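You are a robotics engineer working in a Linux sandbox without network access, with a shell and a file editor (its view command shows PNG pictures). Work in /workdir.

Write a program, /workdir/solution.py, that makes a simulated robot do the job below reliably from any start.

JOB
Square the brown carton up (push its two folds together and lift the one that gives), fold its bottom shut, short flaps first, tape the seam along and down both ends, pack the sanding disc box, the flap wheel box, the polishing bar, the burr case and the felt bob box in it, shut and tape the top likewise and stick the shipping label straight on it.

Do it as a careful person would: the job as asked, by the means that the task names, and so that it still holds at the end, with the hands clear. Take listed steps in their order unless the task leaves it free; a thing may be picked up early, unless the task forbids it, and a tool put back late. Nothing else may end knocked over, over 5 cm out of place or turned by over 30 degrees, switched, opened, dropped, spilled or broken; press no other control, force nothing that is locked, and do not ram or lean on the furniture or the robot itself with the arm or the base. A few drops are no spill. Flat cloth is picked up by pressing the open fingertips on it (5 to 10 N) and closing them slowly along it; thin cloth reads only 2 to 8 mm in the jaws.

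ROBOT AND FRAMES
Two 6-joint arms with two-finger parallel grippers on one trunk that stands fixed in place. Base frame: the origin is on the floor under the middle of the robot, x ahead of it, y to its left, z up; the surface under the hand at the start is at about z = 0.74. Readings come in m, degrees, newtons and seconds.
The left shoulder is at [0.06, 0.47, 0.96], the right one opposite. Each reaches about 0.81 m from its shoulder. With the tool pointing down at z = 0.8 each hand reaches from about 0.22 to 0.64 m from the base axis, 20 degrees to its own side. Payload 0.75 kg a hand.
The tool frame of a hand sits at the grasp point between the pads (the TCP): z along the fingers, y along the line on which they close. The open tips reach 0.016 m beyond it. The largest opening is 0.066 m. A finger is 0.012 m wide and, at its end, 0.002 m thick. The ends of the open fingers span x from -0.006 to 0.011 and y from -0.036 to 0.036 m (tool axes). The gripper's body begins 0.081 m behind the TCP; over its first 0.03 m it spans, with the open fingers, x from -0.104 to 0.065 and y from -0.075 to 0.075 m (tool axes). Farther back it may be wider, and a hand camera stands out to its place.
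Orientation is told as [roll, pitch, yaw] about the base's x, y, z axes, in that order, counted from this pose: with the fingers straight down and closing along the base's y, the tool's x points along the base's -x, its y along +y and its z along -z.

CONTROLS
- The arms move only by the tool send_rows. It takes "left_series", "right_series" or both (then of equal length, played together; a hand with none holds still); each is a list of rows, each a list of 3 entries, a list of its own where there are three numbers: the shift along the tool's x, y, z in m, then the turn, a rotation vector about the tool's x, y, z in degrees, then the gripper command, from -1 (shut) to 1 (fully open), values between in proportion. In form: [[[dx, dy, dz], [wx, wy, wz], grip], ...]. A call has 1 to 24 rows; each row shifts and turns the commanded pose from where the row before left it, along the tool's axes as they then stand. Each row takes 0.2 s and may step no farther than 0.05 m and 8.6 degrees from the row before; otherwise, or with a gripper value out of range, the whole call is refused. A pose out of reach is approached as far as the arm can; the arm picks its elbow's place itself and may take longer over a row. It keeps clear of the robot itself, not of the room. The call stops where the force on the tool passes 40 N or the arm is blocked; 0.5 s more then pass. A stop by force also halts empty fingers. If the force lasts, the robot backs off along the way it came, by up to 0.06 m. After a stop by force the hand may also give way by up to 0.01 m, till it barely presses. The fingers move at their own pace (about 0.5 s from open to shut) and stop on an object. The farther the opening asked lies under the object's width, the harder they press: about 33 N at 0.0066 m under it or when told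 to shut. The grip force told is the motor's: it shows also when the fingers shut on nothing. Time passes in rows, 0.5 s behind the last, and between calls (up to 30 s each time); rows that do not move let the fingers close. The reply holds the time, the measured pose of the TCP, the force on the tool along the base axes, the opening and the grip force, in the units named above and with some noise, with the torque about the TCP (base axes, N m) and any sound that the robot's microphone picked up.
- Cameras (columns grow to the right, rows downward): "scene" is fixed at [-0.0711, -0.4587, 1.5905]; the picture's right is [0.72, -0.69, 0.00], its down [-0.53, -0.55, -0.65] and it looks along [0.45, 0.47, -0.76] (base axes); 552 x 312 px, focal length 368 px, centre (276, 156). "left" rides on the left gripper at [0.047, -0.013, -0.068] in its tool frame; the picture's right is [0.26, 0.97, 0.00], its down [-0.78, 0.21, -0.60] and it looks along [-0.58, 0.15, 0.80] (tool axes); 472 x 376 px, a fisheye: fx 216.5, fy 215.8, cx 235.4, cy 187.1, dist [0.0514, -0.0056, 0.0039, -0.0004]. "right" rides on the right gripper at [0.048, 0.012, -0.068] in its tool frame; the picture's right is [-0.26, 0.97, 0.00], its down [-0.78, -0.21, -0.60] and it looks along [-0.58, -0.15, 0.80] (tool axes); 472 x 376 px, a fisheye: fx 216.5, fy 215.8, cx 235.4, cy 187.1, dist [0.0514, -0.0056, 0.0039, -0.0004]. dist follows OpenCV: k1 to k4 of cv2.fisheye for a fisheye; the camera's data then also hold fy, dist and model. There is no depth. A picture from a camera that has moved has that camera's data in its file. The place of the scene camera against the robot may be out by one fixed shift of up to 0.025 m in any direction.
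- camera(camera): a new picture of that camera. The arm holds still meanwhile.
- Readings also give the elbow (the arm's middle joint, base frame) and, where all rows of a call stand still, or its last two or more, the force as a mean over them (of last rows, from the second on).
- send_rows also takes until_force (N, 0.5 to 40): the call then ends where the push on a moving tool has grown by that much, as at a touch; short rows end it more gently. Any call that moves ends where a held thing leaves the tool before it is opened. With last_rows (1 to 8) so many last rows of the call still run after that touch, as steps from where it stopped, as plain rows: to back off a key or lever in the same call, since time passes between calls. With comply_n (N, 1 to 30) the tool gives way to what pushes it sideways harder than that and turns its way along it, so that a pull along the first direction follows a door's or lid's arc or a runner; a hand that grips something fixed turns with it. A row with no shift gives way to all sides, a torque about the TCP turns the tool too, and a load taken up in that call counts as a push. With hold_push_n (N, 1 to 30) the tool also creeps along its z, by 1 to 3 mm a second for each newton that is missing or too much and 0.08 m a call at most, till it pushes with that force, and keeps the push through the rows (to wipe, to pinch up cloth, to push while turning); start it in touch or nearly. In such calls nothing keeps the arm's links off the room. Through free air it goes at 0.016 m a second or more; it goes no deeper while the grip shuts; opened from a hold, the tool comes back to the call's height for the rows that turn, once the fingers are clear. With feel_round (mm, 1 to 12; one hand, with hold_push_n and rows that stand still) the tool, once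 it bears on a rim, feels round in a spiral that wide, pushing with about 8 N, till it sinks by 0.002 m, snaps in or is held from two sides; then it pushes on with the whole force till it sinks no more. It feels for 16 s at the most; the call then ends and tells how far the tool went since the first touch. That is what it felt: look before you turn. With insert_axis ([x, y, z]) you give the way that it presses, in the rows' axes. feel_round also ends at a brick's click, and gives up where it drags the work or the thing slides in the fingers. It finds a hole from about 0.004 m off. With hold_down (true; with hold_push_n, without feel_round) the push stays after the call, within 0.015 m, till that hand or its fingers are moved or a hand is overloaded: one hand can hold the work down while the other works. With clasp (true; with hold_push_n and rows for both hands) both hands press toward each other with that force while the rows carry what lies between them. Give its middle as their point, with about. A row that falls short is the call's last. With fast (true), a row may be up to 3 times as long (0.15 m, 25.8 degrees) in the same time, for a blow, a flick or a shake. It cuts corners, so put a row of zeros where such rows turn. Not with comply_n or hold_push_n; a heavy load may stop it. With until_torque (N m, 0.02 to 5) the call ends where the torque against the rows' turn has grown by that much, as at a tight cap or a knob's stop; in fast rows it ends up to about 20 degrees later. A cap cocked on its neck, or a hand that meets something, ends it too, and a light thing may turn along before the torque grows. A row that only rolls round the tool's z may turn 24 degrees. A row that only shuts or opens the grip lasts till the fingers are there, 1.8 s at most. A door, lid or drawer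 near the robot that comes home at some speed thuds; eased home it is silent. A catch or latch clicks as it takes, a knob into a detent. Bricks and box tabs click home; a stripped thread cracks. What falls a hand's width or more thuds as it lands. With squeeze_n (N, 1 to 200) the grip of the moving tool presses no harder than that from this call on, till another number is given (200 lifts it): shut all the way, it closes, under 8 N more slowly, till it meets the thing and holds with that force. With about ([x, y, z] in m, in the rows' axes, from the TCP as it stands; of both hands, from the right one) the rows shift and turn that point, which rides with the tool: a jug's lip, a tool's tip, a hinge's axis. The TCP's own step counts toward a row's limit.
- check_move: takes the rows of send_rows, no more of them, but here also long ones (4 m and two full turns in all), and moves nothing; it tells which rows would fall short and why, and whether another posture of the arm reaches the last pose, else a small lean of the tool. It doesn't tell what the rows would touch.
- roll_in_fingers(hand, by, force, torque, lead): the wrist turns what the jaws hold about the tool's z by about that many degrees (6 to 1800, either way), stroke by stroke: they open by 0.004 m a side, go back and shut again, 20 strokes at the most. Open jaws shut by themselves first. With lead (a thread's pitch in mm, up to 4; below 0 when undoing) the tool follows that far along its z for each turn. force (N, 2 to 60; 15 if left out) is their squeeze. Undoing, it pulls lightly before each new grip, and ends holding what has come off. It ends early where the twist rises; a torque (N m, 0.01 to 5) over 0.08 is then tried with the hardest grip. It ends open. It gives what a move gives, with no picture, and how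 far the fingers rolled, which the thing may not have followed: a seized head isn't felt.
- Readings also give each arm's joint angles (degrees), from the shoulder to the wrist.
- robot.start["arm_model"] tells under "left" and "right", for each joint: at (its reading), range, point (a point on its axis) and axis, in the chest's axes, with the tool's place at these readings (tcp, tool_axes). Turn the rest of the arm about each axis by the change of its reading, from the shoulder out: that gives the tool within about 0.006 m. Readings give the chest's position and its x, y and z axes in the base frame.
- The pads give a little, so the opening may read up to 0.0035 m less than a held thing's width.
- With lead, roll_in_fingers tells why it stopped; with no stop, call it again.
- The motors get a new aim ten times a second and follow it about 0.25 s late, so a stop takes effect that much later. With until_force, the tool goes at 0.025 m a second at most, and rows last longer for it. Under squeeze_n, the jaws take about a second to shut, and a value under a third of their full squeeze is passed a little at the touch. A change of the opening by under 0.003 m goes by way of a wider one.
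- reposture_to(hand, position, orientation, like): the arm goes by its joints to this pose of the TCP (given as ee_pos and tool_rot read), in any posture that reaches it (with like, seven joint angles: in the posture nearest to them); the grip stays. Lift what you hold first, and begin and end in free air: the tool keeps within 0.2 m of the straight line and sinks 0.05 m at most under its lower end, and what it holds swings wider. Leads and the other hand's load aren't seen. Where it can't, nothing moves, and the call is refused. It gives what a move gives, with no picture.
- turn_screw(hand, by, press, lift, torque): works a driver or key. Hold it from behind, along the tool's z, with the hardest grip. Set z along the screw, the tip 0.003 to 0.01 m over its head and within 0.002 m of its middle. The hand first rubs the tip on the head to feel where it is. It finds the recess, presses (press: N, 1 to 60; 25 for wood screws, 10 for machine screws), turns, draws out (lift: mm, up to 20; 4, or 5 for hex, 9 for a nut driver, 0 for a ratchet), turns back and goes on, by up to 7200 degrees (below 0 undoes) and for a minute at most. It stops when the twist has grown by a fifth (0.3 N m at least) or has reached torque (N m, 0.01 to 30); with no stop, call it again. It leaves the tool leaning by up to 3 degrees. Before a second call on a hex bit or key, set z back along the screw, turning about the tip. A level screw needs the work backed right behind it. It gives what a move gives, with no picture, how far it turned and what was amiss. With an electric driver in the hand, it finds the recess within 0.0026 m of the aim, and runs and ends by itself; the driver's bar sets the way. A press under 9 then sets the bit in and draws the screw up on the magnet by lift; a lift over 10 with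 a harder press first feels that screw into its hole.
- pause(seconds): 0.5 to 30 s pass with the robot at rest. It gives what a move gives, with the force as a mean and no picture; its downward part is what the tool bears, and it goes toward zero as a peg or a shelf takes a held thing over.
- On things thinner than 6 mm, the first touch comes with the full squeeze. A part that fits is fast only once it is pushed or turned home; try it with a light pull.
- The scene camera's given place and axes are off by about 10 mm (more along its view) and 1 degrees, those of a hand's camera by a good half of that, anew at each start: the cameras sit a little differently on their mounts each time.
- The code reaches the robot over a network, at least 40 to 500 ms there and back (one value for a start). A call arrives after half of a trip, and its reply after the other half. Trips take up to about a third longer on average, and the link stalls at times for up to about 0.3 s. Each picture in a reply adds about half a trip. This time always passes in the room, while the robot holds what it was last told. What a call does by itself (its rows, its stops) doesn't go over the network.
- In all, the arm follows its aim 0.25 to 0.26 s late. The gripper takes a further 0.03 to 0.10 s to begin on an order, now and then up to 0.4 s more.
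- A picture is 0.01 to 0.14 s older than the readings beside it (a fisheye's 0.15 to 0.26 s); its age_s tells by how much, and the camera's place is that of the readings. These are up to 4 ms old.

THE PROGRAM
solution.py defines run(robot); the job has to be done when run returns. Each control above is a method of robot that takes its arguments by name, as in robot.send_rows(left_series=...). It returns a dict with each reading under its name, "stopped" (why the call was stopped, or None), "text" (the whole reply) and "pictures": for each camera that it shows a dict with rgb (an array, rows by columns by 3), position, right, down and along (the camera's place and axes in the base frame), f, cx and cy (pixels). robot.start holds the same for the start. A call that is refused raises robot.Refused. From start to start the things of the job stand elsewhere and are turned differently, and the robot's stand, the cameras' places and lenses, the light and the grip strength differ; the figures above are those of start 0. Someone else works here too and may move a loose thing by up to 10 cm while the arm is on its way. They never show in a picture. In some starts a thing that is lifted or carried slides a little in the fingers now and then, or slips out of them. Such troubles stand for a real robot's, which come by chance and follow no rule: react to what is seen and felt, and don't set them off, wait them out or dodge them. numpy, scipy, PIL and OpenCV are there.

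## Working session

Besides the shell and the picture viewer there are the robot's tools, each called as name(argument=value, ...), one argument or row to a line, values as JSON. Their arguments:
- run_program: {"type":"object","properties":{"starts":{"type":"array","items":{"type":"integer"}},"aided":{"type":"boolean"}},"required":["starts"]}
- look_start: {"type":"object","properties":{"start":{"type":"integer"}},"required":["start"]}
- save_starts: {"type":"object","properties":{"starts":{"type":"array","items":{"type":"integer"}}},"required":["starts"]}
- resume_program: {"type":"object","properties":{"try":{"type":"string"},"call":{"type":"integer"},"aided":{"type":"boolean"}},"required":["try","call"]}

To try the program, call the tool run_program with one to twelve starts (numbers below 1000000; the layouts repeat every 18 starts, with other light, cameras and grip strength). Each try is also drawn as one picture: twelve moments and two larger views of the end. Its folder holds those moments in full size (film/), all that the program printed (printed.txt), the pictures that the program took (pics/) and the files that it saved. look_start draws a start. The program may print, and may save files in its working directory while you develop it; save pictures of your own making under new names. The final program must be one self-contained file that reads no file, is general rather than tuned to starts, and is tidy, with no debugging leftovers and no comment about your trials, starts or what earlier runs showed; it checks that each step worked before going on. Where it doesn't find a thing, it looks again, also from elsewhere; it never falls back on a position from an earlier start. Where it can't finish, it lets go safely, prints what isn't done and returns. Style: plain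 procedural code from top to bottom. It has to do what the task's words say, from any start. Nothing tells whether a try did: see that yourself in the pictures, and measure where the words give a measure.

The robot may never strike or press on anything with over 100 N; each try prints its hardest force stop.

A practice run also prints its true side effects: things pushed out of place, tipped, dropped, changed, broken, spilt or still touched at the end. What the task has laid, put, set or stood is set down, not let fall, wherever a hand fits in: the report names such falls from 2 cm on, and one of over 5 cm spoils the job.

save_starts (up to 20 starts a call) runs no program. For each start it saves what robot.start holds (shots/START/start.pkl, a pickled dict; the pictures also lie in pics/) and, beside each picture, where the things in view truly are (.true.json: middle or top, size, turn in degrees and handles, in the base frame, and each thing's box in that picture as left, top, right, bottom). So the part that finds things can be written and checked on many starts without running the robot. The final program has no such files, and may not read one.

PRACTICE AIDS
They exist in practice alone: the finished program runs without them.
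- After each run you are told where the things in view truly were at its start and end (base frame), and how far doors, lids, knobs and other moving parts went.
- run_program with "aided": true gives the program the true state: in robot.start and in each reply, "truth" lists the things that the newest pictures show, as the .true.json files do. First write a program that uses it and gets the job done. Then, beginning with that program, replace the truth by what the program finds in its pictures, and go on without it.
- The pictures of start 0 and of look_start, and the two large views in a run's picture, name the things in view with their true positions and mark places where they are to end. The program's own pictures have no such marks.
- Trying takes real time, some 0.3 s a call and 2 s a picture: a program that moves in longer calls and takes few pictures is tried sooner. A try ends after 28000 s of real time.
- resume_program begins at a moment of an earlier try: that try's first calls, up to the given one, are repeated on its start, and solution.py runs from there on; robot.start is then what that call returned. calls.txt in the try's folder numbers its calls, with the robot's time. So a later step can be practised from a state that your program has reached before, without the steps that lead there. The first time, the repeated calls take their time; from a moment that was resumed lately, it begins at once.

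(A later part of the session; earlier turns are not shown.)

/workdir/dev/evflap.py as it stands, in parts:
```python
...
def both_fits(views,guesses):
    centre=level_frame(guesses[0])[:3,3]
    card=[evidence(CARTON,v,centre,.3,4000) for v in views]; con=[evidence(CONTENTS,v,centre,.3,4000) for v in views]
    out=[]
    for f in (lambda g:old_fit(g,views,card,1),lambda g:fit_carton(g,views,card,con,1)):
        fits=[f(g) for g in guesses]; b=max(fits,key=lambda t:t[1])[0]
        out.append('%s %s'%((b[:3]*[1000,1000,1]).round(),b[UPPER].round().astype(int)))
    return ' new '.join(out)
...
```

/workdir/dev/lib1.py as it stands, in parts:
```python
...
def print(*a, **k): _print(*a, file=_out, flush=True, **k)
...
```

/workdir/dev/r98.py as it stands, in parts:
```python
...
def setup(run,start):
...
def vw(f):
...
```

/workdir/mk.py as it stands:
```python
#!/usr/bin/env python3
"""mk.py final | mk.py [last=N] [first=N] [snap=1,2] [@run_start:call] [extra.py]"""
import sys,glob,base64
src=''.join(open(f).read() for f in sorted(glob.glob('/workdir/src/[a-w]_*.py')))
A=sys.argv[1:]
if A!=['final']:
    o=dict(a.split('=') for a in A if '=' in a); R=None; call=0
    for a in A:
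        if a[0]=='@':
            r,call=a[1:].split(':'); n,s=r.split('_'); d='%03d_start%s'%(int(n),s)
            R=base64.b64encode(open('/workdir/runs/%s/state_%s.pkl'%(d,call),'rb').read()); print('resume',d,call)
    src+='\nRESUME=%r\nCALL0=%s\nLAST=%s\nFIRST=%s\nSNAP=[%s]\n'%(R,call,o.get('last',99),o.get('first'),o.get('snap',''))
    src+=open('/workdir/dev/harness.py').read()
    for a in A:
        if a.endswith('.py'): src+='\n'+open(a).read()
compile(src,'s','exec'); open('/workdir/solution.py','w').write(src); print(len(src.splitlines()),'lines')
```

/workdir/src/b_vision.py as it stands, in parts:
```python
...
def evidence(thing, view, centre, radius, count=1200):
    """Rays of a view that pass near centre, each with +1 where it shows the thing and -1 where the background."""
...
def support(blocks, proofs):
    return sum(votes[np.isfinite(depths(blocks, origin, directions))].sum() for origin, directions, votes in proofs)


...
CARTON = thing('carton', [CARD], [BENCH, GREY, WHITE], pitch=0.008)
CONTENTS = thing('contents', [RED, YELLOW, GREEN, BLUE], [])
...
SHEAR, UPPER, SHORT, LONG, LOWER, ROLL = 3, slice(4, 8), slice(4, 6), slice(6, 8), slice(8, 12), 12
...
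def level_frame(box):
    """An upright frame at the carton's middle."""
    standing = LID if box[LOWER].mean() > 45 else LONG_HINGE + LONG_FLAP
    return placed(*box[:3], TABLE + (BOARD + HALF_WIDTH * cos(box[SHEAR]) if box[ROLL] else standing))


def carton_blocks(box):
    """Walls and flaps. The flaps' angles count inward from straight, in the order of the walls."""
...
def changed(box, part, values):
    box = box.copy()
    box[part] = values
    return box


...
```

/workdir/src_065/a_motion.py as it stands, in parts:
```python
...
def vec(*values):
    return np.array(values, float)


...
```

```bash
cd /workdir && cat > /tmp/t.py <<'EOF'
exec(open('/workdir/dev/r98.py').read()); exec(open('/workdir/dev/evflap.py').read())
v=setup(65,98)
for a in (473,476,490,507,523):
    views=[vw(a),vw(a+1)]
    guess=vec(0.469,-0.018,-86,0,81,81,-39,-39,90,90,90,90,0)
    print(a,both_fits(views,[guess,changed(guess,SHORT,5),changed(guess,4,47)]))
    box=vec(0.463,-0.0195,-86.4,0,81,81,-42,-40,90,90,90,90,0); centre=level_frame(box)[:3,3]
    card=[evidence(CARTON,v,centre,.3,4000) for v in views]; con=[evidence(CONTENTS,v,centre,.3,4000) for v in views]
    for k in (4,5):
        print('  ',k,[(an,int(support(B,card)-support(B[1::3],con))) for an in range(0,91,10) for B in [carton_blocks(changed(box,k,an))]])
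EOF
(python /tmp/t.py > /tmp/e1.txt 2>&1;  timeout 400 python dev/rv.py dev/evflap.py "ev(sorted(glob.glob('/workdir/runs/061_*/'))[:5])" >> /tmp/e1.txt 2>&1) &  timeout 570 python dev/rv.py dev/evflap.py "ev(sorted(glob.glob('/workdir/runs/061_*/'))[5:])" > /tmp/e2.txt 2>&1; wait; cat /tmp/e1.txt /tmp/e2.txt
```

```text
26 matches
(np.float64(1463.2524541990715), array([0, 0, 0, 0, 0, 1, 1, 1, 1, 1, 1, 1, 1, 1, 1, 0, 1, 1, 0, 0, 1, 1, 1, 1, 1, 1]))
473 [463. -20. -86.] [  9   8 -43 -40] new [463. -20. -86.] [  8   7 -43 -40]
   4 [(0, 1310), (10, 1314), (20, 1296), (30, 1269), (40, 1245), (50, 1217), (60, 1190), (70, 1191), (80, 1188), (90, 1186)]
   5 [(0, 1271), (10, 1264), (20, 1252), (30, 1234), (40, 1216), (50, 1199), (60, 1188), (70, 1184), (80, 1186), (90, 1183)]
476 [462. -18. -86.] [  0   0 -41 -40] new [462. -18. -86.] [  0   0 -41 -40]
   4 [(0, 1365), (10, 1338), (20, 1303), (30, 1279), (40, 1253), (50, 1248), (60, 1245), (70, 1240), (80, 1231), (90, 1226)]
   5 [(0, 1441), (10, 1410), (20, 1374), (30, 1333), (40, 1294), (50, 1259), (60, 1250), (70, 1241), (80, 1232), (90, 1224)]
490 [463. -19. -86.] [ 48  81 -42 -40] new [463. -19. -86.] [ 81  81 -42 -40]
   4 [(0, 1377), (10, 1384), (20, 1395), (30, 1409), (40, 1418), (50, 1426), (60, 1427), (70, 1432), (80, 1437), (90, 1438)]
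   5 [(0, 1383), (10, 1388), (20, 1397), (30, 1407), (40, 1417), (50, 1424), (60, 1429), (70, 1432), (80, 1435), (90, 1432)]
507 [463. -20. -86.] [ 47  81 -42 -40] new [463. -20. -86.] [ 84  81 -42 -40]
   4 [(0, 1367), (10, 1375), (20, 1383), (30, 1396), (40, 1404), (50, 1414), (60, 1416), (70, 1419), (80, 1425), (90, 1425)]
   5 [(0, 1374), (10, 1378), (20, 1386), (30, 1398), (40, 1407), (50, 1417), (60, 1419), (70, 1421), (80, 1426), (90, 1423)]
523 [462. -20. -87.] [ 47  81 -41 -40] new [462. -20. -87.] [ 81  81 -41 -40]
   4 [(0, 1357), (10, 1366), (20, 1375), (30, 1389), (40, 1398), (50, 1407), (60, 1406), (70, 1409), (80, 1415), (90, 1415)]
   5 [(0, 1363), (10, 1367), (20, 1374), (30, 1387), (40, 1394), (50, 1404), (60, 1409), (70, 1410), (80, 1415), (90, 1412)]
061 60 8 true [ 0 0 -41 -40?] old [342.   2. -89.] [  8   9 -42 -41] new [342.   2. -89.] [  8   8 -42 -41]
061 60 9 true [ 77 79 -41 -40] old [341.   2. -89.] [ 90  82 -41 -40] new [341.   2. -89.] [ 84  82 -41 -40]
061 60 10 true [ 87 87 53 52] old [440. 101. -75.] [81 85 95 61] new [440. 101. -75.] [81 85 95 61]
061 60 11 true [ 90 90 90 90] old [401. -37. -34.] [90 90 94 87] new [401. -37. -34.] [90 90 94 87]
061 61 8 true [ 0 0 -40 -42?] old [342.   4. -89.] [  8   8 -43 -38] new [342.   4. -89.] [  7   7 -43 -38]
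061 61 9 true [ 77 79 -40 -42?] old [344.   4. -89.] [ 81  81 -43 -39] new [344.   4. -89.] [ 81  81 -43 -39]
061 61 10 true [ 87 87 53 52] old [439.  99. -75.] [86 84 90 58] new [439.  99. -75.] [86 84 90 58]
061 61 11 true [ 90 90 90 90] old [399. -61. -36.] [90 90 94 89] new [399. -61. -36.] [90 90 95 89]
061 62 8 true [ 0 0 -39 -39] old [368.  -0. -54.] [  2  -1 -42 -43] new [368.  -0. -54.] [  2  -2 -42 -43]
061 62 9 true [ 77 79 -39 -39] old [461. -13. -83.] [ 82  82 -40 -39] new [461. -13. -83.] [ 84  82 -40 -39]
061 62 10 true [ 87 87 53 52] old [457. 134. -88.] [83 82 94 62] new [457. 134. -88.] [83 83 94 63]
061 62 11 true [ 90 90 90 90] old [408. -71. -36.] [90 90 95 90] new [408. -71. -36.] [90 90 95 90]
061 63 8 true [ 0 0 -40 -40] old [314.   0. -89.] [  9   8 -42 -39] new [314.   1. -89.] [  1   3 -42 -40]
061 63 9 true [ 77 79 -40 -40] old [315.  -0. -89.] [ 81  82 -43 -40] new [315.   0. -89.] [ 84  82 -43 -40]
061 63 10 true [ 87 87 53 52] old [431. 110. -98.] [90 83 55 57] new [431. 110. -98.] [90 83 55 57]
061 63 11 true [ 90 90 90 90] old [362.   5. -28.] [90 90 95 89] new [362.   5. -28.] [90 90 95 89]
061 64 8 true [ 0 0 -39 -42?] old [341.   6. -88.] [  9   8 -43 -38] new [341.   6. -88.] [ -1   8 -43 -37]
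061 64 9 true [ 77 79 -39 -42] old [341.   6. -88.] [ 90  81 -43 -37] new [341.   6. -88.] [ 81  81 -43 -37]
061 64 10 true [ 88 88 53 53] old [420.  81. -78.] [90 91 55 56] new [420.  81. -78.] [82 91 55 56]
061 64 11 true [ 90 90 90 90] old [419. -65. -38.] [90 90 90 89] new [419. -65. -38.] [90 90 90 89]
061 65 8 true [ 0 0 -39 -41] old [343.   1. -89.] [  9   9 -43 -39] new [343.   1. -89.] [  7   9 -43 -39]
061 65 9 true [ 77 79 -39 -40?] old [343.   1. -89.] [ 81  85 -43 -39] new [343.   1. -89.] [ 81  82 -43 -39]
061 65 10 true [ 87 87 53 52] old [440. 102. -75.] [80 84 93 61] new [440. 102. -75.] [80 84 93 61]
061 65 11 true [ 90 90 90 90] old [414. -58. -37.] [90 90 90 92] new [414. -58. -37.] [90 90 90 92]
061 66 8 true [ 0 0 -41 -40] old [312.  -9. -90.] [ 12   7 -45 -42] new [313.  -9. -90.] [ -2   6 -45 -42]
061 66 9 true [ 77 79 -41 -40] old [312.  -8. -90.] [ 81  82 -44 -42] new [312.  -8. -90.] [ 81  82 -43 -42]
061 66 10 true [ 87 87 53 52] old [445. 126. -91.] [82 79 92 62] new [445. 126. -91.] [90 79 92 62]
061 66 11 true [ 90 90 90 90] old [365.  -3. -29.] [90 90 93 84] new [365.  -3. -29.] [90 90 93 85]
061 67 8 true [ 0 0 -39 -41] old [313.   0. -86.] [  7   8 -44 -39] new [313.   0. -86.] [  7   6 -43 -39]
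061 67 9 true [ 77 79 -39 -41] old [313.   0. -86.] [ 81  82 -43 -39] new [313.   0. -86.] [ 81  82 -43 -39]
061 67 10 true [ 87 87 53 52] old [436.  96. -73.] [91 84 92 66] new [436.  96. -73.] [91 84 56 67]
061 67 11 true [ 90 90 90 90] old [430. -35. -28.] [90 90 89 46] new [430. -35. -28.] [90 90 89 90]
061 68 8 true [ 0 0 -40 -40] old [350.   0. -90.] [  1   9 -43 -40] new [350.   0. -90.] [  1   2 -43 -40]
061 68 9 true [ 77 79 -40 -40] old [350.   0. -90.] [ 81  81 -43 -39] new [350.   0. -90.] [ 81  90 -43 -39]
061 68 10 true [ 87 87 53 52] old [437.  81. -74.] [85 84 56 56] new [437.  81. -74.] [69 84 56 56]
061 68 11 true [ 90 90 90 90] old [417. -57. -36.] [90 90 89 90] new [417. -57. -36.] [90 90 89 90]
061 69 8 true [ 0 0 -38 -39?] old [353.  -4. -90.] [  8   8 -40 -38] new [353.  -4. -90.] [  6   7 -40 -38]
061 69 9 true [ 77 79 -38 -39?] old [354.  -4. -90.] [ 81  82 -41 -38] new [354.  -4. -90.] [ 81  82 -40 -38]
061 69 10 true [ 87 87 53 52] old [438.  96. -75.] [86 85 91 58] new [438.  96. -75.] [86 85 91 57]
061 69 11 true [ 90 90 90 90] old [390. -15. -30.] [90 90 91 90] new [390. -15. -30.] [90 90 90 90]
061 70 8 true [ 0 0 -39 -41] old [312.  -6. -91.] [  6   9 -43 -37] new [313.  -6. -91.] [  3   8 -43 -37]
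061 70 9 true [ 77 79 -39 -41] old [313.  -6. -91.] [ 81  81 -43 -37] new [313.  -7. -91.] [ 81  84 -43 -37]
061 70 10 true [ 87 87 53 52] old [421.  56. -76.] [82 82 95 63] new [421.  56. -76.] [85 84 56 60]
061 70 11 true [ 90 90 90 90] old [427. -51. -36.] [90 90 91 90] new [427. -51. -36.] [90 90 91 90]
061 71 8 true [ 0 0 -39 -42] old [312.   0. -89.] [  9  10 -44 -37] new [312.   0. -89.] [  8   1 -44 -38]
061 71 9 true [ 77 79 -39 -42] old [312.  -0. -89.] [ 81  81 -43 -38] new [312.  -0. -89.] [ 81  81 -43 -37]
061 71 10 true [ 87 87 53 52] old [441.  94. -75.] [84 84 93 59] new [441.  94. -76.] [84 84 93 59]
061 71 11 true [ 90 90 90 90] old [404. -55. -36.] [90 90 89 87] new [404. -55. -36.] [90 90 90 87]
```

```bash
cd /workdir && ./mk.py final && diff solution_065.py solution.py; awk '{ if (length($0)>m) m=length($0) } END {print m}' solution.py
```

```text
2040 lines
836a837
> CONTENTS = thing('contents', [RED, YELLOW, GREEN, BLUE], [])
1164,1165c1165,1169
< def fit_carton(guess, views, proofs, doubt):
<     """The carton's figures near the guess that suit the views best, and how well they do."""
---
> def fit_carton(guess, views, card, contents, doubt):
>     """The carton's figures near the guess that suit the views best, and how well they do.
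> 
>     The carton should cover the rays that show card, and its upper flaps none of those that show its contents.
>     """
1167c1171,1172
<         return 0.05 * np.abs(box - guess)[SHEAR:].sum() - support(carton_blocks(box), proofs)
---
>         blocks = carton_blocks(box)
>         return 0.15 * np.abs(box - guess)[SHEAR:].sum() - support(blocks, card) + support(blocks[1::3], contents)
1187,1188c1192,1194
<         proofs = [evidence(CARTON, view, centre, 0.2 + 0.1 * doubt, 4000) for view in views]
<         box, _ = max((fit_carton(guess, views, proofs, doubt) for guess in S.boxes), key=lambda fit: fit[1])
---
>         card = [evidence(CARTON, view, centre, 0.2 + 0.1 * doubt, 4000) for view in views]
>         contents = [evidence(CONTENTS, view, centre, 0.2 + 0.1 * doubt, 4000) for view in views if S.packed]
>         box, _ = max((fit_carton(guess, views, card, contents, doubt) for guess in S.boxes), key=lambda fit: fit[1])
139
```

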